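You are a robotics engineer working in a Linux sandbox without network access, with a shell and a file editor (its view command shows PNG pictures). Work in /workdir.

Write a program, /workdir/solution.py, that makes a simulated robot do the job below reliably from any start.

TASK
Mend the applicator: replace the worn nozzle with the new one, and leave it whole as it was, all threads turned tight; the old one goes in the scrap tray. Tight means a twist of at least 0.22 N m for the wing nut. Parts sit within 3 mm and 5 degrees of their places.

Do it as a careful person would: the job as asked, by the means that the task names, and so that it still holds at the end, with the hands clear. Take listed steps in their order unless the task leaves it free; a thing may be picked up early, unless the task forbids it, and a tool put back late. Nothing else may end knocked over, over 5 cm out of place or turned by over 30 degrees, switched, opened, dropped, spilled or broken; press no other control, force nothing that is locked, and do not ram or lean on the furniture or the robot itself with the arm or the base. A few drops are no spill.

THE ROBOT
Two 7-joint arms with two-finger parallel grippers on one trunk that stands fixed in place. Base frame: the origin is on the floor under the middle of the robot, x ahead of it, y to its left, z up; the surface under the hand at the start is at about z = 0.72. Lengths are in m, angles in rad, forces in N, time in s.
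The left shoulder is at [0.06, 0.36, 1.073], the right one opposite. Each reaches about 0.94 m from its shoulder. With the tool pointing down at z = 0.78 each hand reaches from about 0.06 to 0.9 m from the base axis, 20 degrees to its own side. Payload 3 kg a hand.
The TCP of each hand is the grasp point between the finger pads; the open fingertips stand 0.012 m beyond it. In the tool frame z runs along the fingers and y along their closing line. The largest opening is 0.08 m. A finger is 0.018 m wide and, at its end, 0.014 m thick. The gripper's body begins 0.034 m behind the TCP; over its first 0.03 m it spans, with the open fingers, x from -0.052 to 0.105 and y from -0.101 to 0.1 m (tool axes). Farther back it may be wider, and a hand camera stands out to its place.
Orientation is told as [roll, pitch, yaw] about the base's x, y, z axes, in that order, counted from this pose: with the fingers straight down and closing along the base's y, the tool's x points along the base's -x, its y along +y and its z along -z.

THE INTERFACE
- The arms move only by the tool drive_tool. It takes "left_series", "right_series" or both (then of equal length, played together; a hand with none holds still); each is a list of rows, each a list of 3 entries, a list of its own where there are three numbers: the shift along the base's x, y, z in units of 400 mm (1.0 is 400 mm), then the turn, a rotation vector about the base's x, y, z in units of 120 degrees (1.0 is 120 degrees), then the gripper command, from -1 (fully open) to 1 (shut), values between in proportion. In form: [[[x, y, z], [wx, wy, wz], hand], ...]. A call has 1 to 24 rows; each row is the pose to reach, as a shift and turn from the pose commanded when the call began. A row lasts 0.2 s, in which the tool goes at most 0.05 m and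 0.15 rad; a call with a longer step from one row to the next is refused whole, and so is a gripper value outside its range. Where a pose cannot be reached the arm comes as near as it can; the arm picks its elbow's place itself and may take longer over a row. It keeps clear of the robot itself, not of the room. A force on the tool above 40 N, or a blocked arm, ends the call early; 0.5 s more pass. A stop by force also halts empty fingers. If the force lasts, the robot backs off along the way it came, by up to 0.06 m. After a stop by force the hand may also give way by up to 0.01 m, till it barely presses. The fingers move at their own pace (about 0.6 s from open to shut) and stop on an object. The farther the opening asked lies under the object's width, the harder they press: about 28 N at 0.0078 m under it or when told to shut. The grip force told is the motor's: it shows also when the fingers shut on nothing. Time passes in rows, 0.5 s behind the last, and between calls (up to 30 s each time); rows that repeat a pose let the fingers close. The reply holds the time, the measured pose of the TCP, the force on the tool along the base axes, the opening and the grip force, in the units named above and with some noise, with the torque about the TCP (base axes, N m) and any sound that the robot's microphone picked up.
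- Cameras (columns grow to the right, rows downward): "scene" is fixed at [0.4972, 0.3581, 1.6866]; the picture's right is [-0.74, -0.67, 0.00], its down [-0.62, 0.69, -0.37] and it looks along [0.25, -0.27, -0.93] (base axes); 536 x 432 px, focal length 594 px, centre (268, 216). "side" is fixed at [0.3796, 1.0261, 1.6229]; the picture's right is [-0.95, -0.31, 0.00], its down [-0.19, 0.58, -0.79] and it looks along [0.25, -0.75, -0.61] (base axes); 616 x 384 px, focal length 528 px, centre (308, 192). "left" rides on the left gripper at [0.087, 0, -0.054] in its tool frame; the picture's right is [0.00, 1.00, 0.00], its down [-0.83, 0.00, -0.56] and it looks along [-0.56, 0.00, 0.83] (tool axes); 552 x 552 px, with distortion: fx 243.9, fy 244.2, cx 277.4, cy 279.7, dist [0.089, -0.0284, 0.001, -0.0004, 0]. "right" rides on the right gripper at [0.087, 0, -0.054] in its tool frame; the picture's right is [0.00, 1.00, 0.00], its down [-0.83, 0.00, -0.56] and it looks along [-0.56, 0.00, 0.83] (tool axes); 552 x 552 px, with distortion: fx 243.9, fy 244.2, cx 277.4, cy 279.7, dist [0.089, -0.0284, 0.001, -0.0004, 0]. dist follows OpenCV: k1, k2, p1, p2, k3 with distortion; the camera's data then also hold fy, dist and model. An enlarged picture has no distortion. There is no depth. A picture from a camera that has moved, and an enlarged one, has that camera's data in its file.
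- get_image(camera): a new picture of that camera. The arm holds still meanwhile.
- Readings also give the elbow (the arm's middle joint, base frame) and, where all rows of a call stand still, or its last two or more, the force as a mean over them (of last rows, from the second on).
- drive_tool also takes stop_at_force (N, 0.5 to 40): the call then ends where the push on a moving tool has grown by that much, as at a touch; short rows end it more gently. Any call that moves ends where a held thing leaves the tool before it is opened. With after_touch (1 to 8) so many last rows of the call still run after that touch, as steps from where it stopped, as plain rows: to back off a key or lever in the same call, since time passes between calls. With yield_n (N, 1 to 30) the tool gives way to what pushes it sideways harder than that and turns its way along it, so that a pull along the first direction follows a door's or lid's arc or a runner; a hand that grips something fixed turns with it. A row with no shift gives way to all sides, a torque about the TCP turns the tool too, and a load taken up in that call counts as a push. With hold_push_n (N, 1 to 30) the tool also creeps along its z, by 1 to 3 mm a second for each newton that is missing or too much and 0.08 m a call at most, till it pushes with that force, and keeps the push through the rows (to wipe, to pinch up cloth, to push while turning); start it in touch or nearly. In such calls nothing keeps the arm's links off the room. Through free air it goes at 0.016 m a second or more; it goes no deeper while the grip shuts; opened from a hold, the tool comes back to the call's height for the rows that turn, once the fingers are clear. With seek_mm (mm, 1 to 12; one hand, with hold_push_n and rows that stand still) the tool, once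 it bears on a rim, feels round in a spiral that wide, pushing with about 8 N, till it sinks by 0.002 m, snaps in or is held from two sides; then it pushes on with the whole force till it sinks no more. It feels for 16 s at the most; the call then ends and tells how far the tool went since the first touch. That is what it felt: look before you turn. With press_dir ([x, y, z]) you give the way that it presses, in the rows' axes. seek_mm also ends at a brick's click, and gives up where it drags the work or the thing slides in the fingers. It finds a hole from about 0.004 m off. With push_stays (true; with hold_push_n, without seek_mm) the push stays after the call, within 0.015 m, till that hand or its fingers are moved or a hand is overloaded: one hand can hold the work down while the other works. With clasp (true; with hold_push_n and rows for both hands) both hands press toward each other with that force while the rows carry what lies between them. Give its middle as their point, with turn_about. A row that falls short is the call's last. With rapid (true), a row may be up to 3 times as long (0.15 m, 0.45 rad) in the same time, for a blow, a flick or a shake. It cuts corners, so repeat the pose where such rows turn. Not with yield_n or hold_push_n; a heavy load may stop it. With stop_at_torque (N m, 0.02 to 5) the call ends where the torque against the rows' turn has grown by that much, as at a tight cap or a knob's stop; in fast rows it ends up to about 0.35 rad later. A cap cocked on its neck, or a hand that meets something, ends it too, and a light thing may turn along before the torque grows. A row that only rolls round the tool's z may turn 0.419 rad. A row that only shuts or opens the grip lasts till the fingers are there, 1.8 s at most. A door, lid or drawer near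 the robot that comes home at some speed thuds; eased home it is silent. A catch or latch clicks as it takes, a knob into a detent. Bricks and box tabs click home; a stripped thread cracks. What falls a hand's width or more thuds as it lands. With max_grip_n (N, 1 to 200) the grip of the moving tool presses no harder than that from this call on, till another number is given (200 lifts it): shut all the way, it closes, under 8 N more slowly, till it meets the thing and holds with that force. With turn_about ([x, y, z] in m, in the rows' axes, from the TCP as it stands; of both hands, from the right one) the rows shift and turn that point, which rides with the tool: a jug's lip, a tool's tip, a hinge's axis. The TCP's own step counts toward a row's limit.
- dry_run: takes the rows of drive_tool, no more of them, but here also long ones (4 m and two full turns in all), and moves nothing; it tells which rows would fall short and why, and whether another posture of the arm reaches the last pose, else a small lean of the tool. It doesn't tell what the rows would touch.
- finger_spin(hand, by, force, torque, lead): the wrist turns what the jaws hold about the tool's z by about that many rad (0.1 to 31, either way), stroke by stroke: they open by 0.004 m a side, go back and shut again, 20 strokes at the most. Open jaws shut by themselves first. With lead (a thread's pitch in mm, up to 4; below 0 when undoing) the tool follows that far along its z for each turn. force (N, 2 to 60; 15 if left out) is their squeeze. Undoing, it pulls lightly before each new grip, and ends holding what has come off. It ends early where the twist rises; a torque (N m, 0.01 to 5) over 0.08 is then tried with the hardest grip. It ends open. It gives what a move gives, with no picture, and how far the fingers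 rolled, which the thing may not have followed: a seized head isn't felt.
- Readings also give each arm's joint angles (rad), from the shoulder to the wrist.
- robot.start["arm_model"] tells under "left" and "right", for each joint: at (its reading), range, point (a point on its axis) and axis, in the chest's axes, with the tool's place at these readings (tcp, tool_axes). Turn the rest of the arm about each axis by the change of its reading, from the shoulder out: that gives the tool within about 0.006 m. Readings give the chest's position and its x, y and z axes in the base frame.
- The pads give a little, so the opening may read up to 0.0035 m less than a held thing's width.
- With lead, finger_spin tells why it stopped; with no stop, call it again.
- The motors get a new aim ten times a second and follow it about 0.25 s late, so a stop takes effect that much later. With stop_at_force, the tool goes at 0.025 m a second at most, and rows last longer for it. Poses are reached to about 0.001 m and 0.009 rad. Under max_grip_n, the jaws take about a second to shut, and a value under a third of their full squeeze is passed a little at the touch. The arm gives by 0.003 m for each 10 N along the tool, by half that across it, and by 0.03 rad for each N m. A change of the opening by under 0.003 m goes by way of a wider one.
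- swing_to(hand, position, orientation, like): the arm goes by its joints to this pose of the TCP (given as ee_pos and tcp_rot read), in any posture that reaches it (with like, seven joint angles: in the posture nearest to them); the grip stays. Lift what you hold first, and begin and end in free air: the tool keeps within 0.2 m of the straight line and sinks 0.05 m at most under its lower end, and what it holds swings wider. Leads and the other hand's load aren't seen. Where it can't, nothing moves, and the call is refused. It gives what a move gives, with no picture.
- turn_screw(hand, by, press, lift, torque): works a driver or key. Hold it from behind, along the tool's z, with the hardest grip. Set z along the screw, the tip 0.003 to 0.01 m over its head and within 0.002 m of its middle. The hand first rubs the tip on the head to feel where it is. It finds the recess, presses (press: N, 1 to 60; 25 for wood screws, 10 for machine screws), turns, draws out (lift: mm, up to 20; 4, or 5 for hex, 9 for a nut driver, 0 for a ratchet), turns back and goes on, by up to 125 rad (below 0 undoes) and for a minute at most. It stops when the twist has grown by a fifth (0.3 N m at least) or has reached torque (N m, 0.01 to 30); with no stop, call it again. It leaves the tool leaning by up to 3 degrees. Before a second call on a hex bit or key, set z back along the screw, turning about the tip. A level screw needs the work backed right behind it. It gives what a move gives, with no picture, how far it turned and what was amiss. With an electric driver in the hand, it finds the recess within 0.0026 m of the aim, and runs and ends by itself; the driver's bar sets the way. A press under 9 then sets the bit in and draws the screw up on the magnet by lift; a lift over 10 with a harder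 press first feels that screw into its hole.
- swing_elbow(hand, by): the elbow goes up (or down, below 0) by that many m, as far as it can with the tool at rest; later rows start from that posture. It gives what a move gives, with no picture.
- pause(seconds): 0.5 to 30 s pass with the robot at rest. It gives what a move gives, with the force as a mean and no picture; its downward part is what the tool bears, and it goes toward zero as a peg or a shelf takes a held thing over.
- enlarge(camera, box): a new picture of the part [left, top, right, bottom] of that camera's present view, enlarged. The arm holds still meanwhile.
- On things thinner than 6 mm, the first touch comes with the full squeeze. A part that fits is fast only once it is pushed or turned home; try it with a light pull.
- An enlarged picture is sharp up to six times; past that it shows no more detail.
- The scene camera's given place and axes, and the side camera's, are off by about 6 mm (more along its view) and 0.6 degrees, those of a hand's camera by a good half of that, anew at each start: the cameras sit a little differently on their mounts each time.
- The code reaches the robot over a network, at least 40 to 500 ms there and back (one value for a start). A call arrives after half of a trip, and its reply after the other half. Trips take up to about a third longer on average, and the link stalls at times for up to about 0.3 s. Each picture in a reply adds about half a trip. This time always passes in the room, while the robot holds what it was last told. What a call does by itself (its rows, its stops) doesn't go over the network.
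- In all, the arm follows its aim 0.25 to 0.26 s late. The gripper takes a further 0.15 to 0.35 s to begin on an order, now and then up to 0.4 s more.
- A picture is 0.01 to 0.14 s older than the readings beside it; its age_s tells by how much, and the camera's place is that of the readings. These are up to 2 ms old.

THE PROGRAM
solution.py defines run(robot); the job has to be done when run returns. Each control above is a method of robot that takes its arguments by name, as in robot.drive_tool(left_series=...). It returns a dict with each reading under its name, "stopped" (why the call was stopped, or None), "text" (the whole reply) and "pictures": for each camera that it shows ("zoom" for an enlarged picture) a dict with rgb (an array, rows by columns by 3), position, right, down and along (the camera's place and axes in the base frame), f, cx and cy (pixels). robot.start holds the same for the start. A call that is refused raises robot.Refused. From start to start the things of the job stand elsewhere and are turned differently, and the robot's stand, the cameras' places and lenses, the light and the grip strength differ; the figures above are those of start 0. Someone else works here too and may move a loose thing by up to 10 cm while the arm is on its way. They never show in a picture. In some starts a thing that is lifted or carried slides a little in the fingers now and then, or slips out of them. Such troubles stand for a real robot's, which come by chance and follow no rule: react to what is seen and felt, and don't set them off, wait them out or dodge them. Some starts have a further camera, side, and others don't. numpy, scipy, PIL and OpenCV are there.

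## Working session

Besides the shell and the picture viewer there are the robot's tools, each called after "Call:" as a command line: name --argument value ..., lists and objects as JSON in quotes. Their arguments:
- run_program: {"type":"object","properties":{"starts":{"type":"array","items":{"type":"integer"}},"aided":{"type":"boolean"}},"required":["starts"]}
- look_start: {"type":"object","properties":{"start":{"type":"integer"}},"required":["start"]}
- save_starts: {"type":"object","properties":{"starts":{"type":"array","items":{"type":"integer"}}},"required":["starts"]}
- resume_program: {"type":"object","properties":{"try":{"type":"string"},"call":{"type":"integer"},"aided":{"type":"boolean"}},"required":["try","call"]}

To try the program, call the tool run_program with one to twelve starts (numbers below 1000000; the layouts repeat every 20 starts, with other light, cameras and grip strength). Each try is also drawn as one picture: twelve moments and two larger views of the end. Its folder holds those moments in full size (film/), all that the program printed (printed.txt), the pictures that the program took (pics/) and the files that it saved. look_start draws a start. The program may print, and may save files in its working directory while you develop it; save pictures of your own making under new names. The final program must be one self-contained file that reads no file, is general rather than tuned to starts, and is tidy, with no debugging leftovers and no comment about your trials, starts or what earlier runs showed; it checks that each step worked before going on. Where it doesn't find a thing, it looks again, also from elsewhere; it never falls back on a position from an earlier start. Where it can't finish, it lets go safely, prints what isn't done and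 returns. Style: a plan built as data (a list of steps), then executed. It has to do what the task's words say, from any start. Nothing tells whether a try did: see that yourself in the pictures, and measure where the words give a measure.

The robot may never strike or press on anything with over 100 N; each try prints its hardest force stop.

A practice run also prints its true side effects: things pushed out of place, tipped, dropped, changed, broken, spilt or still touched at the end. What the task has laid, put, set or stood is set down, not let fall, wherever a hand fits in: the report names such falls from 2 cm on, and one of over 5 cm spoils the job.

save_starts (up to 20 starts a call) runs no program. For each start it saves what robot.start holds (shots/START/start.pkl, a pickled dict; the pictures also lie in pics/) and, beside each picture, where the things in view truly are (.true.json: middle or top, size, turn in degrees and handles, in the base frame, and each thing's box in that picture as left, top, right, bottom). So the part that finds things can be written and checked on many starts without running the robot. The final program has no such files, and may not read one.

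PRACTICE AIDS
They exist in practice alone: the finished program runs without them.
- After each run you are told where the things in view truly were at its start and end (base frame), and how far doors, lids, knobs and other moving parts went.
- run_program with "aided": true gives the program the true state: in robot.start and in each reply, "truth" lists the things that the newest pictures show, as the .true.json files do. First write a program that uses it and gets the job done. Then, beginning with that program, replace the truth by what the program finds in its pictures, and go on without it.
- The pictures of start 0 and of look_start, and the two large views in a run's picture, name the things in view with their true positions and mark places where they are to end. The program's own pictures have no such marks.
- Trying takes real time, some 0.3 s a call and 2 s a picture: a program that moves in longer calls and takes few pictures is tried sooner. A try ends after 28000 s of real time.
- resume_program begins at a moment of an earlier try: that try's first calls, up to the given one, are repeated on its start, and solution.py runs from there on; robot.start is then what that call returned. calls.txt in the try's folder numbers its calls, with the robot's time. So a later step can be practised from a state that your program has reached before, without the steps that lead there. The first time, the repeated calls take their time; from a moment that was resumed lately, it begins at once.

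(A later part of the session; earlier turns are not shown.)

```bash
cd /workdir && sed -n 135,330p runs/049_start138/calls.txt | tr '\n' ';' ; echo; ls runs/049_start138/pics | grep png | tr '\n' ' '; ls runs/049_start138 runs/049_start138/film; echo; cat runs/049_start127/printed.txt; ls runs/049_start127/pics | grep png | tr '\n' ' '; cat tv.py
```

```text
135 344.1 s get_image;136 349.9 s drive_tool;137 350.3 s get_image;138 351.7 s drive_tool;139 355.2 s drive_tool;140 357.2 s drive_tool;141 357.6 s get_image;142 361.0 s drive_tool;143 362.6 s drive_tool;144 365.6 s drive_tool;145 367.2 s drive_tool;146 369.9 s drive_tool;147 374.3 s drive_tool;148 374.7 s get_image;149 379.1 s drive_tool;150 379.6 s get_image;151 384.0 s drive_tool;152 384.5 s get_image;153 388.9 s drive_tool;154 389.3 s get_image;155 392.7 s drive_tool;156 393.1 s get_image;157 397.5 s drive_tool;158 398.0 s get_image;159 402.3 s drive_tool;160 402.8 s get_image;161 407.1 s drive_tool;162 407.6 s get_image;163 409.9 s drive_tool;164 411.9 s drive_tool;165 412.3 s get_image;166 416.7 s drive_tool;167 417.1 s get_image;168 421.5 s drive_tool;169 422.0 s get_image;170 426.4 s drive_tool;171 426.8 s get_image;172 430.4 s drive_tool;173 430.8 s get_image;174 432.2 s drive_tool;175 435.3 s drive_tool;176 437.4 s drive_tool;177 440.5 s drive_tool;178 442.6 s drive_tool;179 444.1 s drive_tool;180 446.9 s drive_tool;181 448.2 s drive_tool;182 450.6 s drive_tool;183 451.0 s get_image;184 455.4 s drive_tool;185 455.8 s get_image;186 460.2 s drive_tool;187 460.6 s get_image;188 465.0 s drive_tool;189 465.5 s get_image;190 469.2 s drive_tool;191 469.6 s get_image;192 474.1 s drive_tool;193 474.5 s get_image;194 478.9 s drive_tool;195 479.3 s get_image;196 483.7 s drive_tool;197 484.2 s get_image;198 490.9 s drive_tool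;199 492.0 s drive_tool;200 495.3 s drive_tool;201 497.3 s drive_tool;202 500.4 s drive_tool;203 502.1 s drive_tool;204 507.7 s drive_tool;205 509.0 s drive_tool;206 509.4 s get_image;207 511.1 s drive_tool;208 512.4 s drive_tool;209 513.7 s drive_tool;210 514.8 s drive_tool;211 518.5 s drive_tool;212 520.2 s drive_tool;213 521.7 s drive_tool;214 523.4 s drive_tool;215 523.9 s get_image;216 527.1 s drive_tool;217 527.5 s get_image;218 529.1 s drive_tool;219 532.4 s drive_tool;220 534.0 s drive_tool;221 534.4 s get_image;222 537.9 s drive_tool;223 539.2 s drive_tool;224 544.8 s drive_tool;225 546.5 s drive_tool;226 546.9 s get_image;227 548.7 s drive_tool;228 551.6 s drive_tool;229 552.9 s drive_tool;230 554.7 s drive_tool;231 555.1 s get_image;232 560.4 s drive_tool;233 560.8 s get_image;234 562.1 s drive_tool;235 565.3 s drive_tool;236 567.1 s drive_tool;237 569.1 s drive_tool;238 570.6 s drive_tool;239 573.4 s drive_tool;240 574.7 s drive_tool;241 577.4 s drive_tool;242 578.9 s drive_tool;243 583.7 s drive_tool;244 584.2 s get_image;245 588.6 s drive_tool;246 589.1 s get_image;247 593.5 s drive_tool;248 593.9 s get_image;249 598.3 s drive_tool;250 598.7 s get_image;251 602.2 s drive_tool;252 602.6 s get_image;253 607.0 s drive_tool;254 607.4 s get_image;255 611.9 s drive_tool;256 612.4 s get_image;257 616.7 s drive_tool;258 617.2 s get_image;259 620.5 s drive_tool;260 620.9 s get_image;261 625.3 s drive_tool;262 625.8 s get_image;263 630.2 s drive_tool;264 630.6 s get_image;265 635.0 s drive_tool;266 635.4 s get_image;267 641.9 s drive_tool;268 644.7 s drive_tool;269 647.0 s drive_tool;270 647.5 s get_image;271 651.8 s drive_tool;272 652.3 s get_image;273 656.6 s drive_tool;274 657.1 s get_image;275 661.5 s drive_tool;276 661.9 s get_image;277 665.7 s drive_tool;278 666.1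 s get_image;279 670.5 s drive_tool;280 670.9 s get_image;281 675.3 s drive_tool;282 675.7 s get_image;283 680.0 s drive_tool;284 680.5 s get_image;285 683.7 s drive_tool;286 684.1 s get_image;287 688.5 s drive_tool;288 689.0 s get_image;289 693.3 s drive_tool;290 693.8 s get_image;291 698.3 s drive_tool;292 698.7 s get_image;293 708.4 s drive_tool;294 712.5 s drive_tool;295 713.9 s drive_tool;296 715.4 s drive_tool;297 716.7 s drive_tool;298 718.2 s drive_tool;299 721.0 s drive_tool;300 725.5 s drive_tool;301 725.9 s get_image;302 730.3 s drive_tool;303 730.7 s get_image;304 735.1 s drive_tool;305 735.6 s get_image;306 739.9 s drive_tool;307 740.4 s get_image;308 750.8 s drive_tool;309 752.7 s drive_tool;310 755.3 s drive_tool;311 759.0 s drive_tool;312 760.8 s drive_tool;313 762.4 s drive_tool;314 766.7 s drive_tool;315 767.1 s get_image;316 771.5 s drive_tool;317 772.0 s get_image;318 776.4 s drive_tool;319 776.8 s get_image;320 781.2 s drive_tool;321 781.6 s get_image;322 785.3 s drive_tool;323 785.8 s get_image;324 790.1 s drive_tool;325 790.5 s get_image;326 794.9 s drive_tool;327 795.4 s get_image;328 799.7 s drive_tool;329 800.2 s get_image;330 803.9 s drive_tool;
000_left.png 000_right.png 000_scene.png 000_side.png 003_left.png 006_left.png 009_left.png 011_left.png 014_left.png 017_left.png 019_left.png 022_left.png 024_left.png 031_left.png 033_left.png 038_left.png 100_left.png 105_left.png 108_left.png 163_left.png 169_left.png 171_left.png 175_left.png 183_left.png 185_left.png 188_left.png 190_left.png 192_left.png 194_left.png 196_left.png 199_left.png 202_left.png 204_left.png 206_left.png 208_left.png 211_left.png 221_left.png 224_left.png 226_left.png 228_left.png 230_left.png 232_left.png 234_left.png 237_left.png 246_left.png 256_left.png 258_left.png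 262_left.png 268_left.png 273_left.png 275_left.png 287_left.png 289_left.png 291_left.png 294_left.png 296_left.png 298_left.png 300_left.png 302_left.png 304_left.png 306_left.png 309_left.png 311_left.png 315_left.png 317_left.png 319_left.png 321_left.png 324_left.png 326_left.png 328_left.png 330_left.png 332_left.png 334_left.png 336_left.png 338_left.png 348_left.png 350_left.png 352_left.png 354_left.png 363_left.png 365_left.png 367_left.png 369_left.png 371_left.png 373_left.png 376_left.png 378_left.png 383_left.png 385_left.png 387_left.png 389_left.png 391_left.png 394_left.png 396_left.png 398_left.png 400_left.png 402_left.png 404_left.png 406_left.png runs/049_start138:
calls.txt
film
film.png
pics
printed.txt
solution.py

runs/049_start138/film:
00_0s.png
01_22s.png
02_58s.png
03_92s.png
04_149s.png
05_189s.png
06_267s.png
07_341s.png
08_484s.png
09_598s.png
10_790s.png
11_876s.png

done: move the right arm out of the way
done: survey the bench
done: find room for the parts
done: unscrew the left nut and put it aside
done: unscrew the right nut and put it aside
put the clamp plate aside: the clamp plate slipped out of the fingers
done: put the clamp plate aside
put the worn nozzle in the scrap tray: a move was stopped (stopped in row 11 (left hand): the held thing left the tool; the commanded pose is now the measured one)
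the worn nozzle slipped out of the fingers
done: put the worn nozzle in the scrap tray
done: fit the new nozzle
done: fit the clamp plate
done: start the left nut on its stud
done: run the left nut down
done: start the right nut on its stud
done: run the right nut down
the right nut is tight: it bore 0.72 N m (0.22 asked)
done: tighten the right nut
the left nut is tight: it bore 0.67 N m (0.22 asked)
done: tighten the left nut
the right nut is tight: it bore 0.84 N m (0.22 asked)
done: try the right nut again
the clamp plate sits 0.6 mm from its place and leans 0.1 degrees
the new nozzle sits 0.6 mm from its place and leans 0.9 degrees
the left nut sits 1.7 mm from its place and leans 0.8 degrees
the right nut sits 0.9 mm from its place and leans 1.3 degrees
done: inspect the applicator
done: look into the scrap tray
withdraw the hand: the hand fell short of its aim
withdraw the hand: the hand fell short of its aim
000_left.png 000_right.png 000_scene.png 000_side.png 003_left.png 006_left.png 008_left.png 011_left.png 014_left.png 016_left.png 018_left.png 021_left.png 023_left.png 030_left.png 032_left.png 036_left.png 099_left.png 105_left.png 107_left.png 164_left.png 169_left.png 172_left.png 176_left.png 185_left.png 187_left.png 189_left.png 191_left.png 193_left.png 196_left.png 198_left.png 200_left.png 202_left.png 207_left.png 212_left.png 217_left.png 229_left.png 232_left.png 234_left.png 236_left.png 238_left.png 240_left.png 242_left.png 245_left.png 248_left.png 250_left.png 252_left.png 254_left.png 257_left.png 272_left.png 274_left.png 276_left.png 278_left.png 282_left.png 284_left.png 286_left.png 288_left.png 292_left.png 305_left.png 308_left.png 310_left.png 312_left.png 314_left.png 322_left.png 332_left.png 334_left.png 338_left.png 343_left.png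 349_left.png 351_left.png 355_left.png 360_left.png 368_left.png 370_left.png 374_left.png 380_left.png 418_left.png 422_left.png 428_left.png 467_left.png 483_left.png 500_left.png 511_left.png 513_left.png 515_left.png 517_left.png 519_left.png 521_left.png 523_left.png 525_left.png import pickle,glob,sys,time,re
exec(''.join(open(f).read() for f in sorted(glob.glob('src/[a-y]_*.py'))))
def told_mount(s):
    d=pickle.load(open(f'shots/{s}/start.pkl','rb')); r=d['left_tcp_rot']
    return inv(pose(d['left_ee_pos'],r[2],r[1],r[0]))@camera_frame(d['pictures']['left'])
def load(f,corr=np.eye(4)):
    p,l,t=pickle.load(open(f,'rb')); s=int(re.search(r'start(\d+)',f).group(1))
    return View(p,told_mount(s),corr,l['left_grip_width']),t
def overlay(v,cols=('blue','orange','red','black','grey')):
    im=np.clip(v.sharp*[1.25,1.05,0.8],0,255)*0.55
    C={'blue':(0,120,255),'orange':(255,255,0),'red':(255,0,255),'black':(0,255,0),'grey':(0,255,255)}
    for c in cols: m=v.mask(c); im[m]=im[m]*0.6+0.6*np.array(C[c])
    im[v.blind]=im[v.blind]*1.2+[40,0,0]
    return np.clip(im,0,255).astype(np.uint8)[:,:,::-1]
def mosaic(ims,cols,out):
    ims=list(ims)
    while len(ims)%cols: ims.append(np.zeros_like(ims[0]))
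    cv2.imwrite(out,np.vstack([np.hstack(ims[i:i+cols]) for i in range(0,len(ims),cols)]))
def mapim(h,level=0.72,k=2):
    g=np.clip((h-level)/0.15,0,1); im=cv2.applyColorMap((g*255).astype(np.uint8),cv2.COLORMAP_TURBO); im[g==0]=(90,120,150)
    return cv2.resize(im,None,fx=k,fy=k,interpolation=cv2.INTER_NEAREST)
def vload(f):
    d=pickle.load(open(f+'.pkl','rb')); p=dict(d['pic']); p['rgb']=cv2.imread(f+'.jpg')[:,:,::-1].copy()
    v=View(p,d['mount'],d['corr'],d['opening'],wood_of(f.rsplit('/',1)[0]))
    if d['app'] is not None: set_steel(v,d['app'],d['parts']['clamp plate'])
    return v,d
_W={}
def wood_of(run):
    if run not in _W:
        src=run
        if not glob.glob(run+'/v003.jpg'): src=[r for r in sorted(glob.glob('runs/*_'+run.split('_')[-1])) if glob.glob(r+'/v003.jpg')][-1]
        _W[run]=(old_colour({'rgb':cv2.imread(src+'/v003.jpg')[:,:,::-1]}) if OLD else ring_colour(src))
    return _W[run]
def set_steel(v,app,plate):
    v.steel=v.draw(BODY+STUDS,app,grow=2)&~(v.draw(PLATE,plate)&(plate[2,3]>app[2,3]-0.01))
def rawim(f): return cv2.imread(f+'.jpg')
def outline(v,im,shape,frame,col):
    cv2.drawContours(im,borders(v.draw(shape,frame)),-1,col,1); return im
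def crop(im,box_,k=3):
    l,t,r,b=box_; return cv2.resize(np.ascontiguousarray(im[t:b,l:r]),None,fx=k,fy=k,interpolation=cv2.INTER_NEAREST)
class FakeRobot:
    Refused=Exception
    def __init__(s,start): s.start=pickle.load(open(f'shots/{start%20}/start.pkl','rb'))
def jload(f):
    words,st,parts,bench,held,aim=pickle.load(open(f,'rb'))
    j=Job(FakeRobot(int(re.search(r'start(\d+)',f).group(1)))); st.pop('reserved',None); j.__dict__.update(st)
    for n,fr in parts.items(): j.parts[n].frame=fr
    j.bench=Bench.__new__(Bench); j.bench.__dict__.update(bench); j.held=held and j.parts[held]; j.arm.aim=j.arm.at=Aim(*aim)
    return j

OLD=False
def old_colour(picture):
    pixels = cv2.blur(picture['rgb'].astype(np.float32), (5, 5))[::4, ::4].reshape(-1, 3) + 1
    red, green, blue = np.log(pixels).T
    lit = green > np.percentile(green, 40)
    tan = pixels[lit & between(red - green, 0.05, 0.35) & between(green - blue, 0.12, 0.5)]
    tints = np.log(tan[:, ::2] / tan[:, 1:2])
    return np.median(tan[np.linalg.norm(tints - np.median(tints, axis=0), axis=1) < 0.06], axis=0)
def ring_colour(src):
    fs=sorted(glob.glob(src+'/v*.pkl'),key=lambda f:int(re.search(r'v(\d+).pkl',f).group(1))); V=[]
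    for f in fs[:3]:
        d=pickle.load(open(f,'rb')); p=dict(d['pic']); p['rgb']=cv2.imread(f[:-4]+'.jpg')[:,:,::-1].copy(); V.append(View(p,d['mount'],d['corr'],d['opening'],None))
    app=pickle.load(open(sorted(glob.glob(src+'/state*.pkl'))[1],'rb'))[1]['applicator']
    return bench_colour(V,app[:2,3])
```

View /workdir/runs/049_start138/film.png

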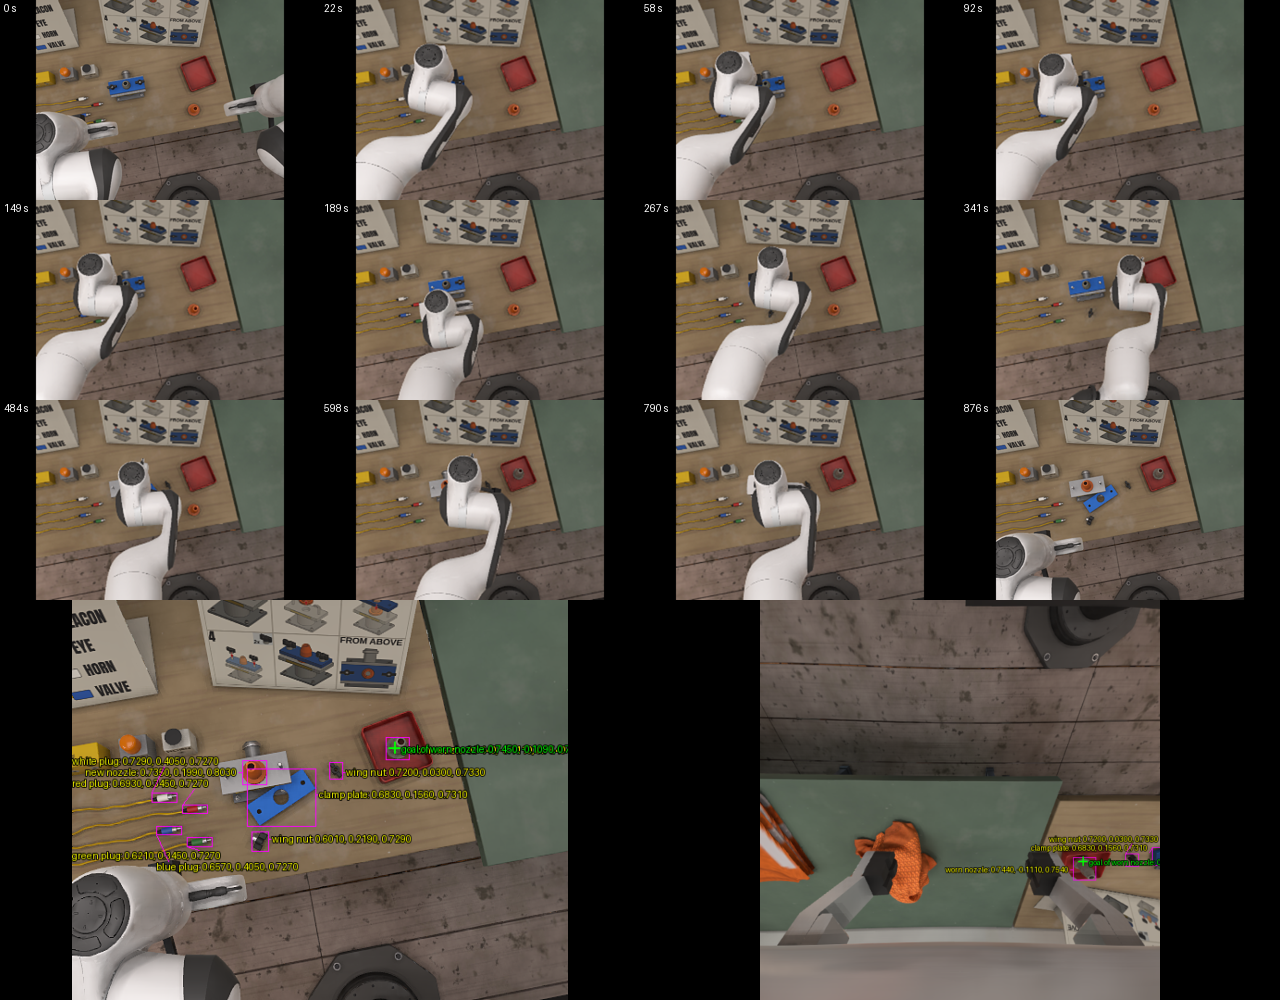

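```bash
cd /workdir && cat > t40.py <<'E'
import cv2,numpy as np,sys
run=sys.argv[1]; names=sys.argv[2:]
ims=[]
for n in names:
    im=cv2.imread(f'runs/{run}/pics/{n}_left.png'); im=cv2.resize(im[40:472,60:492],(330,330),interpolation=cv2.INTER_AREA)
    cv2.putText(im,n,(4,18),0,0.6,(0,255,255),2); ims.append(im)
while len(ims)%4: ims.append(np.zeros_like(ims[0]))
cv2.imwrite('m.png',np.vstack([np.hstack(ims[i:i+4]) for i in range(0,len(ims),4)]))
E
python3 t40.py 049_start138 175 202 206 211 226 232 237 287 291 298 304 309 321 330 354 404; cat src/d_arm.py; cat t33.py
```

```text
# ---------------------------------------------------------------- an arm

class Aim(NamedTuple):
    """A pose of the hand with its opening. The yaw is not wrapped: the wrist cannot go right round."""
    x: float
    y: float
    z: float
    yaw: float = 0.0
    pitch: float = 0.0
    roll: float = 0.0
    opening: float = 0.08

    @property
    def frame(self):
        return pose(self[:3], self.yaw, self.pitch, self.roll)

    def but(self, **changes):
        return self._replace(**changes)

    def raised(self, by):
        return self._replace(z=self.z + by)


class Arm:
    """Moves one hand to absolute aims and keeps track of the pose last commanded."""
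    ROWS = 24
    SHORT = 'the hand fell short of its aim'
    GIVE = np.array([0.00015, 0.00015, 0.0003])     # m for each N
    WRIST_MIDDLE, WRIST_PLAY = -0.785, 2.5          # the hand's yaw, counted from the arm's bearing
    UPPER_ARM, FOREARM, REACH = 0.3265, 0.3925, 0.94

    def __init__(self, robot, side):
        self.robot, self.side = robot, side
        start = robot.start
        self.shoulder = np.add(start['chest position'], start['arm_model'][side]['point'][1])
        self.aim, self.home = Aim(0, 0, 0), Aim(*(self.shoulder + (0.45, -0.05, -0.05)))
        self.read(start)
        self.aim, self.first_joints = self.at, self.joints

    def read(self, reply):
        def reading(name):
            return reply[f'{self.side}_{name}']
        roll, pitch, yaw = reading('tcp_rot')
        yaw = self.aim.yaw + wrap(yaw - self.aim.yaw)
        self.at = Aim(*reading('ee_pos'), yaw, pitch, roll, reading('grip_width'))
        self.joints = np.array(reading('joint angles'))
        self.force = np.array(reading('wrist_force'))
        self.twist = reading('wrist_torque')[2]
        self.stopped = reply['stopped']
        self.emptied = 'left the tool' in (self.stopped or '')

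    def bearing(self, at):
        """The direction of a place from the shoulder."""
        return np.arctan2(at[..., 1] - self.shoulder[1], at[..., 0] - self.shoulder[0])

    def aim_for(self, frame, opening):
        roll, pitch, yaw = Rotation.from_matrix(frame[:3, :3]).as_euler('xyz')
        middle = self.bearing(frame[:3, 3]) + self.WRIST_MIDDLE
        return Aim(*frame[:3, 3], middle + wrap(yaw - middle), pitch, roll, opening)

    def wrists(self, frames):
        """Where the wrist is for each of these hand poses: behind the hand, and aside toward the shoulder."""
        axes = frames[:, :3, 2]
        behind = frames[:, :3, 3] + 0.207 * axes
        aside = np.cross(axes, np.cross(self.shoulder - behind, axes))
        return behind + 0.088 * aside / (np.linalg.norm(aside, axis=1, keepdims=True) + 1e-9)

    def spare_reach(self, frames):
        """How much nearer than its full stretch the arm holds each of these hand poses."""
        return self.UPPER_ARM + self.FOREARM - np.linalg.norm(self.wrists(frames) - self.shoulder, axis=1)

    def wrist_bend(self, frames):
        """By how much the hand points farther back than the forearm does, the elbow being up."""
        span = self.wrists(frames) - self.shoulder
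        length, out = np.linalg.norm(span, axis=1), np.linalg.norm(span[:, :2], axis=1)
        cosine = (length ** 2 + self.FOREARM ** 2 - self.UPPER_ARM ** 2) / (2 * self.FOREARM * length)
        dip = np.arctan2(-span[:, 2], out) + np.arccos(np.clip(cosine, -1, 1)) + 0.212
        return PI / 2 + np.arctan2((frames[:, :2, 2] * span[:, :2]).sum(1) / out, frames[:, 2, 2]) - dip

    def within_reach(self, aim):
        """The aim, drawn toward the shoulder if the arm would have to stretch for it."""
        short = max(0.014 - self.spare_reach(aim.frame[None])[0], 0)
        bearing = self.bearing(np.array(aim[:3]))
        return aim.but(x=aim.x - short * np.cos(bearing), y=aim.y - short * np.sin(bearing))

    def strain(self, frames):
        """How awkward these hand poses are for the arm; from about 10 on they are out of its range."""
        spare = self.spare_reach(frames)
        yaw = np.arctan2(-frames[:, 0, 1], frames[:, 1, 1]) - self.bearing(frames[:, :3, 3])
        return (np.interp(spare, [-0.1, 0.004, 0.010, 0.030], [100, 10, 0.5, 0])
                + 20 * (np.abs(wrap(yaw - self.WRIST_MIDDLE)) > self.WRIST_PLAY) + 0.05 * np.abs(wrap(yaw))
                + np.interp(np.arccos(np.clip(frames[:, 2, 2], -1, 1)), [0, 1.1, 1.25, PI], [0, 1.1, 20, 100])
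                + np.interp(self.wrist_bend(frames), [-0.46, -0.42, -0.25], [20, 1, 0]) + 20 * np.abs(frames[:, 2, 1]))

    def move(self, *aims, step=0.04, turn=0.14, hold=0, **guards):
        """Go straight from aim to aim. Returns whether one of the given guards ended the move."""
        path = [np.array(self.aim)]
        for aim in aims:
            start, change = path[-1], np.array(aim) - path[-1]
            count = max(np.linalg.norm(change[:3]) / step, np.abs(change[3:6]).sum() / turn, 1)
            path += [start + change * share for share in np.linspace(0, 1, int(np.ceil(count)) + 1)[1:]]
        path = path[1:] + [path[-1]] * hold
        for rows in np.array_split(np.array(path), np.ceil(len(path) / self.ROWS)):
            self.drive([Aim(*row) for row in rows], guards)
            if self.stopped == self.SHORT:
                raise OutOfReach(self.SHORT)
            if self.emptied or self.stopped and not guards:
                raise Trouble(f'a move was stopped ({self.stopped})')
            if self.stopped:
                return True
        return False

    def drive(self, aims, guards):
        """One call of drive_tool."""
        origin, spin, rows = self.aim, np.zeros(3), []
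        for aim in aims:
            turn = Rotation.from_matrix(aim.frame[:3, :3] @ origin.frame[:3, :3].T).as_rotvec()
            other_way = turn * (1 - 2 * PI / max(np.linalg.norm(turn), 1e-9))
            spin = min(turn, other_way, key=lambda way: np.linalg.norm(way - spin))
            rows.append([(np.subtract(aim[:3], origin[:3]) / 0.4).tolist(), (spin / np.radians(120)).tolist(),
                         float(np.clip(1 - aim.opening / 0.04, -1, 1))])
        self.aim = aims[-1]
        try:
            self.read(self.robot.drive_tool(**{f'{self.side}_series': rows}, **guards))
        except self.robot.Refused as reason:
            self.aim = origin
            raise Trouble(f'a move was refused ({reason})')
        aim, felt = np.array(self.aim), np.array(self.at.but(opening=self.aim.opening))
        felt[:3] -= self.GIVE * self.force
        if 'hold_push_n' in guards:
            aim[:3] = felt[:3]
        elif self.stopped and 'the measured one' in self.stopped:
            aim = np.array(self.at.but(opening=self.aim.opening))
        elif self.stopped:
            aim = np.where(np.abs(aim - felt) > 0.0015, felt, aim)
        elif np.linalg.norm(felt[:3] - aim[:3]) > 0.006 or np.abs(felt - aim)[3:6].max() > 0.15:
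            aim, self.stopped = felt, self.SHORT
        elif np.linalg.norm(self.force) < 3 and abs(self.twist) < 0.15:
            aim += 0.25 * (felt - aim)
        self.aim = Aim(*aim)

    @property
    def wound_up(self):
        """Whether the joints that turn the upper arm have drifted toward their ends."""
        return np.abs(self.joints - self.first_joints)[[0, 2]].max() > 2.0

    def unwind(self, aim):
        """Swing to an aim in free air, in a posture like the first."""
        try:
            reply = self.robot.swing_to(hand=self.side, position=list(aim[:3]), like=self.first_joints.tolist(),
                                        orientation=[aim.roll, aim.pitch, aim.yaw])
        except self.robot.Refused as reason:
            raise Trouble(f'a swing was refused ({reason})')
        self.aim = aim
        self.read(reply)
        self.aim = self.at.but(opening=aim.opening)

    def set_opening(self, opening):
        self.move(self.aim.but(opening=opening))

    def lower(self, z, step=0.002):
        """Go down to z, or till something is touched. Returns whether it was."""
        return self.move(self.aim.but(z=z), step=step, stop_at_force=4)
exec(open('tv.py').read())
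import json
run='runs/046_start110'; mount=told_mount(10)
def pic(n):
    f=f'{run}/pics/{n:03d}_left'; p=json.load(open(f+'.json')); p['rgb']=cv2.imread(f+'.png')[:,:,::-1].copy(); return p
j=jload('runs/047_start110/state169.pkl'); j0=jload('runs/047_start110/state026.pkl')
def views(ns): return [View(pic(n),mount,j.correction,0.08,j.wood) for n in ns]
S=views((4,6,8,11,14,16,18,21,24,30,33))
R=views((213,215,217,220)); C=views((222,224,226,228))
noz=j.parts['new nozzle']; up=noz.frame.copy()
places=[(j.seats['new nozzle']@pose(yaw=s),0.0) for s in NEW_NOZZLE.spins]
best=lambda V,c: locate(NEW_NOZZLE,V,j.in_the_way(noz),j.level,np.array(c),True)[0]
f1=best(C,(0.757,0.312,0.74)); f2=best(views((268,270,272,274)),(0.746,0.35,0.739))
print(f1[0],NEW_NOZZLE.centre(f1[1]),f2[0],NEW_NOZZLE.centre(f2[1]))
ims=[]
if __name__=='__main__':
  for name,V in (('survey',S),('+round',S+R),('+close',S+C),('+both',S+R+C)):
    t=time.time(); j.bench=b=Bench(V,j.level,j0.solids()); t=time.time()-t
    m=mapim(b.painted(b.ground,j.obstacles(without=noz))[55:121,130:196],k=5); cv2.putText(m,name,(4,14),0,0.5,(255,255,255),1); ims.append(m)
    for what,fr in (('upright',up),('fallen1',f1[1]),('fallen2',f2[1])):
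        noz.frame=fr; noz.awkward=[]
        u=j.best_move(noz,usual_grips(noz.kind) if lean(fr)<0.1 else [],places)
        mv,us=j.choose_move(noz,places)
        print(name,f'{t:.1f}s',what,f'usual {u.crowding:.1f} chosen {mv.cost:.1f}/{mv.crowding:.1f}',us,flush=True)
  mosaic(ims,4,'view/a.png')
```

View /workdir/m.png

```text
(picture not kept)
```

```bash
cd /workdir && cat src/a_head.py src/c_bench.py
```

```text
"""Replace the worn nozzle of the mortar applicator and put the old one in the scrap tray.

The left hand does the work. Its camera is calibrated on the blue clamp plate; every part is
found by fitting its outline to the pictures, and every move is checked against a height map
of the bench. PLAN, at the end of the file, lists the steps.
"""
from contextlib import suppress
from dataclasses import dataclass, field, replace
from functools import cached_property
from typing import NamedTuple

import cv2
import numpy as np
from scipy import ndimage
from scipy.optimize import least_squares
from scipy.spatial import ConvexHull
from scipy.spatial.distance import cdist
from scipy.spatial.transform import Rotation

PI = np.pi
UP = np.array([0.0, 0.0, 1.0])
inv = np.linalg.inv


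class Trouble(Exception):
    """A step could not be carried out."""


class OutOfReach(Trouble):
    """The hand fell short of its aim without meeting anything."""


# ---------------------------------------------------------------- poses and shapes

def pose(at=(0, 0, 0), yaw=0.0, pitch=0.0, roll=0.0):
    """A 4x4 pose, turned about the base's x, y and z in that order."""
    frame = np.eye(4)
    frame[:3, :3] = Rotation.from_euler('xyz', [roll, pitch, yaw]).as_matrix()
    frame[:3, 3] = at
    return frame


def nudge(change):
    """The pose for a shift (first three numbers) and a rotation vector (last three)."""
    frame = np.eye(4)
    frame[:3, :3] = cv2.Rodrigues(np.array(change[3:6], float))[0]
    frame[:3, 3] = change[:3]
    return frame


def shifted(frame, by):
    frame = frame.copy()
    frame[:3, 3] += by
    return frame


def carry(frame, points):
    return np.asarray(points) @ frame[:3, :3].T + frame[:3, 3]


def heading(frame):
    """The yaw of a frame, taken from its y axis (for the hand: the closing line)."""
    return float(np.arctan2(-frame[0, 1], frame[1, 1]))


def lean(frame):
    """The angle between a frame's z axis and the vertical."""
    return float(np.arccos(np.clip(frame[2, 2], -1, 1)))


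def tilt_axis(frame):
    """The level line about which a frame is tipped; its x axis if it is upright or upside down."""
    axis = np.cross(UP, frame[:3, 2]) if 1e-6 < lean(frame) < 2.8 else frame[:3, 0] * [1, 1, 0]
    return axis / np.linalg.norm(axis)


def tilted(frame, tilt):
    """The orientation of a frame that is tipped on or back until it leans by tilt."""
    return nudge([0, 0, 0, *tilt_axis(frame) * (tilt - lean(frame))]) @ shifted(frame, -frame[:3, 3])


def wrap(angle, period=2 * PI):
    return (angle + period / 2) % period - period / 2


def apart(a, b):
    """The level distance between two poses."""
    return float(np.linalg.norm(a[:2, 3] - b[:2, 3]))


def box(xs, ys, zs):
    return np.array([(x, y, z) for x in xs for y in ys for z in zs], float)


def turned(*profile, centre=(0.0, 0.0)):
    """The corners of a convex turned body given by (z, radius) pairs."""
    angles = np.linspace(0, 2 * PI, 28, endpoint=False)
    return np.array([(centre[0] + r * np.cos(a), centre[1] + r * np.sin(a), z)
                     for z, r in profile for a in angles])


def rounded_box(half_x, half_y, radius, zs):
    return np.vstack([turned(*[(z, radius) for z in zs], centre=(sx * (half_x - radius), sy * (half_y - radius)))
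                      for sx in (-1, 1) for sy in (-1, 1)])


# ---------------------------------------------------------------- the parts

# A shape is a list of convex pieces. Its frame stands on the middle of its underside, with x
# along the plate's length or the nut's wings. The applicator's frame is that of the seated plate.
PLATE = [box((-0.072, 0.072), (-0.026, 0.026), (0, 0.012))]
NOZZLE = [turned((0, 0.013), (0.0095, 0.013)),
          turned((0.0095, 0.025), (0.0155, 0.025)),
          turned((0.0155, 0.016), (0.042, 0.016), (0.061, 0.0104))]
NUT = [turned((0, 0.009), (0.0235, 0.009)),
       box((-0.0185, 0.0185), (-0.0037, 0.0037), (0.010, 0.0255))]
TRAY = [rounded_box(0.060, 0.065, 0.008, (0, 0.030))]
TRAY_WALLS = ([box((side * 0.057, side * 0.060), (-0.065, 0.065), (0, 0.030)) for side in (-1, 1)]
              + [box((-0.060, 0.060), (side * 0.062, side * 0.065), (0, 0.030)) for side in (-1, 1)])

BENCH_ABOUT = 0.72      # height of the bench, until it has been measured
PLATE_SEAT = 0.068      # the seated plate's underside above the bench
NOZZLE_SEAT = -0.015    # the following heights count from there
BODY_TOP = -0.006
NUT_SEAT = 0.012
STUD_TOP = 0.026
STUD_SPAN = 0.056       # from the middle to each stud
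TRAY_FLOOR = 0.004      # above the bench
THREAD_LEAD = 0.00125 / (2 * PI)    # a nut's rise for each radian

BODY = [box((-0.072, 0.072), (-0.032, 0.032), (-0.018, BODY_TOP)),
        box((-0.055, 0.055), (-0.045, 0.045), (-PLATE_SEAT, -0.058)),
        turned((-PLATE_SEAT, 0.028), (-0.018, 0.028)),
        box((-0.018, 0.018), (0, 0.068), (-0.056, -0.020))]
STUDS = [turned((BODY_TOP, 0.004), (STUD_TOP, 0.004), centre=(side * STUD_SPAN, 0)) for side in (-1, 1)]


@dataclass(frozen=True, eq=False)
class Kind:
    """How a kind of part looks, lies and is held."""
    shape: list
    colour: str
    rests: tuple = (0.0,)       # tilts about its x axis at which it can lie on the bench
    rights_from: float = 0.22   # the tilt from which it falls back on its foot
    period: float = PI          # the turn about its axis after which it looks the same
    grip_height: float = 0.0    # the TCP above its underside
    grip_pitches: tuple = (0.0,)
    grip_shifts: tuple = ((0.0, 0.0), (0.0, 0.007))     # along its x and upward: where else it can be gripped
    sag: float = 0.014          # how far it can slide down between the pads without the opening telling
    slips: tuple = ()           # the ways of sliding between the pads that its picture tells
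    held_colour: str = ''       # its colour in the hand's shade, if that is another
    creases: tuple = ()         # faces at whose rim the colour ends when the next face is in shade

    @cached_property
    def corners(self):
        return np.vstack(self.shape)

    @cached_property
    def points(self):
        """Its corners, and points all through it."""
        grid = box(*[np.linspace(low, high, 2 + int((high - low) / 0.004))
                     for low, high in zip(self.corners.min(0), self.corners.max(0))])
        faces = [ConvexHull(piece).equations for piece in self.shape]
        inside = np.any([(grid @ face[:, :3].T + face[:, 3]).max(1) < 1e-6 for face in faces], axis=0)
        return np.vstack([self.corners, grid[inside]])

    @property
    def middle(self):
        return self.corners[:, 2].max() / 2 * UP

    @property
    def spins(self):
        """The turns about its axis that make no difference."""
        return np.arange(0, 2 * PI - 1e-6, self.period)

    def centre(self, frame):
        return carry(frame, self.middle)

    def bottom(self, frame):
        return carry(frame, self.corners)[:, 2].min()

    def fall(self, frame):
        """How far its middle sinks as it tips back on its foot from this pose."""
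        return self.centre(frame)[2] - self.bottom(frame) - self.middle[2]

    def resting(self, frame, xy, level):
        """The pose with this frame's orientation that touches a level, with its middle above xy."""
        return shifted(frame, np.append(xy - self.centre(frame)[:2], level - self.bottom(frame)))

    def settled(self, frame, level):
        """The pose nearest to this one in which it rests on a level."""
        rest = min(self.rests, key=lambda rest: abs(rest - lean(frame)))
        return self.resting(tilted(frame, rest), self.centre(frame)[:2], level)

    def like(self, frame, other):
        """Of the poses that look the same as this one, the nearest to the other."""
        spins = self.spins if self.period == PI else np.radians(np.arange(360))
        return max((frame @ pose(yaw=spin) for spin in spins), key=lambda spun: (spun[:3, :3] * other[:3, :3]).sum())


@dataclass(eq=False)
class Part:
    name: str
    kind: Kind
    frame: np.ndarray = None    # where it is or, if it is lost, where it was last
    lost: bool = False
    awkward: list = field(default_factory=list)     # poses in which it could not be gripped as usual


# Which of the shifts (0 to 2) and turns (3 to 5) a fit may change.
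LEVEL, SHIFTS, FREE = (0, 1, 5), (0, 1, 2), (0, 1, 2, 3, 4, 5)
ALONG_PADS, ACROSS_PADS, IN_PADS, ON_AXIS = (0,), (0, 2), (0, 2, 4), (2, 5)

NOZZLE_PITCHES = tuple(np.radians(np.arange(-60, 61, 7.5)))
NOZZLE_CREASES = (turned((0.0155, 0.025)), turned((0.061, 0.0104)))
NOZZLE_RESTS = (0.0, 0.64, 1.876)
CLAMP_PLATE = Kind(PLATE, 'blue', rights_from=1.1, grip_height=0.014, slips=IN_PADS, creases=(PLATE[0][1::2],),
                   grip_shifts=tuple((shift, 0.0) for shift in (0.0, -0.03, 0.03, -0.058, 0.058)))
WING_NUT = Kind(NUT, 'black', (0.0, PI / 2, PI), grip_height=0.019, slips=ON_AXIS)
WORN_NOZZLE = Kind(NOZZLE, 'grey', NOZZLE_RESTS, period=PI / 12, grip_height=0.034, grip_pitches=NOZZLE_PITCHES,
                   sag=0.025)
NEW_NOZZLE = replace(WORN_NOZZLE, colour='orange', held_colour='shaded orange', slips=ACROSS_PADS,
                     creases=NOZZLE_CREASES)
SPOUT = Kind([turned((0.027, 0.016), (0.042, 0.016), (0.061, 0.0104))], 'shaded orange')    # above the plate
SCRAP_TRAY = Kind(TRAY, 'red')


# ---------------------------------------------------------------- the height map

def surface_points(xs, ys, z, spacing=0.008):
    """Points spread over a level rectangle."""
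    return box(*[np.linspace(low, high, 2 + int((high - low) / spacing)) for low, high in (xs, ys)], (z,))


HAND_BODY = np.vstack([surface_points((-0.032, 0.032), (-0.102, 0.102), 0.034),
                       surface_points((-0.064, 0.040), (-0.025, 0.025), 0.038),
                       surface_points((-0.080, 0.052), (-0.025, 0.025), 0.044),
                       surface_points((-0.096, -0.080), (-0.025, 0.025), 0.049),
                       surface_points((-0.108, 0.055), (-0.030, 0.030), 0.064, 0.02),
                       turned((0.10, 0.06), (0.15, 0.06), (0.20, 0.07))])
WRIST = np.vstack([turned((-0.06, 0.035), (-0.025, 0.065))[::2], -0.07 * UP])


def hand_points(opening, width):
    """Points on the hand's underside, in its own frame, with the room that the fingertips need to close to a width."""
    gap = opening / 2
    finger = np.vstack([surface_points((-0.009, 0.009), (width / 2, gap + 0.014), -0.012),
                        surface_points((-0.010, 0.010), (gap, gap + 0.020), 0.009),
                        surface_points((-0.011, 0.011), (gap, gap + 0.026), 0.022)])
    return np.vstack([HAND_BODY, finger, finger * [1, -1, 1]])


class Grip(NamedTuple):
    frame: np.ndarray   # the hand's pose in the part's frame
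    width: float        # of the part between the pads
    opening: float      # of the fingers on their way down
    extra: float        # a cost for being askew, end to end, off the middle or shallow


def grips_at(kind, hands, plays=(0.017,)):
    """The Grips for these hand poses in a part's frame, the fingers being wider than the part by one of the plays."""
    for hand in hands:
        x, y, z = carry(inv(hand), kind.points).T
        pinched, passed = y[(np.abs(x) < 0.009) & (z > -0.0105)], y[(np.abs(x) < 0.014) & (z > -0.014)]
        if len(pinched) < 8 or z.max() > 0.032:
            continue
        middle = (pinched.min() + pinched.max()) / 2
        line = np.abs(hand[:3, 1])
        skew = np.arccos(min(line.max() if kind.period == PI else max(line[2], np.hypot(*line[:2])), 1))
        extra = 4 * skew + 3 * line[2] + 25 * abs(hand[0, 3]) + 100 * max(0.006 - z.max(), 0)
        for play in plays:
            opening = 2 * np.abs(passed - middle).max() + play
            if opening < 0.086:
                narrow = 150 * (0.017 - play)
                yield Grip(hand @ pose((0, middle, 0)), np.ptp(pinched), min(opening, 0.08), extra + narrow)


def usual_grips(kind):
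    """The ways to hold an upright part so that its pose in the hand is well known."""
    return list(grips_at(kind, [pose(UP * kind.grip_height, spin, pitch)
                                for spin in kind.spins for pitch in kind.grip_pitches]))


def makeshift_grips(kind, frame, ways=16):
    """Grips on a part in any pose, the fingers closing on its tilt axis or on level lines turned from that."""
    x, y, _ = tilt_axis(frame)
    hands = [pose(carry(frame, (shift, 0, kind.grip_height)) + UP * lift, np.arctan2(-x, y) + yaw, pitch)
             for shift, lift in kind.grip_shifts for yaw in np.arange(ways) * 2 * PI / ways
             for pitch in np.radians([-34, -24, -12, 0, 12, 24, 35, 44, 52])]
    points = hand_points(0.0, 0.0)
    lacks = [max(kind.bottom(frame) + 0.002 - carry(hand, points)[:, 2].min(), 0) for hand in hands]
    hands = [inv(frame) @ shifted(hand, UP * lack) for hand, lack in zip(hands, lacks)]
    return list(grips_at(kind, hands, (0.017, 0.007)))


def presses(kind, frame):
    """Ways to set the shut fingertips on top of a part, as Grips."""
    points = carry(frame, kind.points)
    top = points[points[:, 2] > points[:, 2].max() - 0.003].mean(0)
    return [Grip(inv(frame) @ pose(top, yaw, pitch) @ pose((-0.006 * np.sign(pitch), aside, 0.012)), 0.0, 0.0,
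                 abs(pitch) + 80 * abs(aside))
            for yaw in np.arange(16) * PI / 8 for pitch in np.radians([-24, -6, 0, 6, 24, 44])
            for aside in (-0.009, 0.0, 0.009)]


def wood_mask(view):
    """The pixels that surely show the bench top."""
    other = cv2.medianBlur((~COLOURS['wood'](*view.tones, view.steel)).astype(np.uint8), 3) | view.blind
    return widened(~widened(other, 5), 4)


class Bench:
    """Where the bench is bare, and how tall the things on it are at most."""
    CELL = 0.005
    CORNER = np.array([0.35, -0.50])
    CELLS = (150, 260)
    WALL, SLOPE = 0.04, 1.8     # above a wall of this height, a broad thing rises at this slope at most

    def __init__(self, views, level, solids):
        """Carve away the space through which the bench top shows; leave out the known solids."""
        self.views, self.level, self.solids = views, level, solids
        self.spots = self.CORNER + self.CELL * np.moveaxis(np.indices(self.CELLS), 0, 2)
        wood = [wood_mask(view) for view in views]
        tall, footing = np.zeros(self.CELLS), None
        for height in np.arange(0.002, 0.2, 0.008):
            asked = (tall > height - 0.004) | (height < self.WALL)
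            points = np.column_stack([self.spots[asked], np.full(asked.sum(), level + height)])
            asked[asked] = ~np.any([view.at(mask, points) for view, mask in zip(views, wood)], axis=0)
            tall[asked] = height + 0.008
            footing = asked if footing is None else footing
        pieces, _ = ndimage.label(ndimage.binary_opening(~footing, iterations=2))
        top = pieces == 1 + np.argmax(np.bincount(pieces.ravel())[1:])
        specks, _ = ndimage.label(footing)
        footing &= np.bincount(specks.ravel())[specks] > 8
        known = widened(self.painted(np.zeros(self.CELLS), solids) > 0, 3)
        inward = self.CELL * ndimage.distance_transform_edt(ndimage.binary_closing(footing & ~known, iterations=2))
        broad = self.CELL * ndimage.distance_transform_edt(inward < 0.06) < 0.09
        slim = np.interp(ndimage.maximum_filter(inward, 9), [0.008, 0.015], [self.WALL, 0.11])
        tall = np.minimum(tall, np.where(broad, self.WALL + self.SLOPE * inward, slim))
        tall = np.where(known | ~widened(footing, 4), 0, tall)
        self.off = ~np.maximum.accumulate(top, axis=0)
        self.ground = level + np.where(self.off, 0.02, tall)

    def refined(self, views):
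        """The map that results from these further views."""
        return Bench(self.views + views, self.level, self.solids)

    def painted(self, heights, solids):
        """A height map with these (shape, frame) pairs standing on it."""
        for shape, frame in solids:
            for piece in shape:
                points = carry(frame, piece)
                cells = np.round((points[:, 1::-1] - self.CORNER[::-1]) / self.CELL * 16).astype(np.int32)
                cover = cv2.fillConvexPoly(np.zeros(self.CELLS, np.uint8), cv2.convexHull(cells), 1, shift=4)
                heights = np.where(cover, np.maximum(heights, points[:, 2].max()), heights)
        return heights

    def padded(self, solids, pad):
        """The heights with the solids, and everything wider by pad."""
        size = 2 * round(pad / self.CELL) + 1
        return cv2.dilate(self.painted(self.ground, solids), cv2.getStructuringElement(cv2.MORPH_ELLIPSE, (size, size)))

    def lookup(self, grid, points):
        cells = np.clip(np.round((points[..., :2] - self.CORNER) / self.CELL).astype(int), 0, np.array(self.CELLS) - 1)
        return grid[cells[..., 0], cells[..., 1]]

    def room(self, heights, frames, points, wrists):
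        """For each frame, the least height above the map of its points and of the wrist that goes with it."""
        placed = np.concatenate([points @ frames[:, :3, :3].transpose(0, 2, 1) + frames[:, None, :3, 3],
                                 WRIST + wrists[:, None]], axis=1)
        return (placed[..., 2] - self.lookup(heights, placed)).min(1)
```

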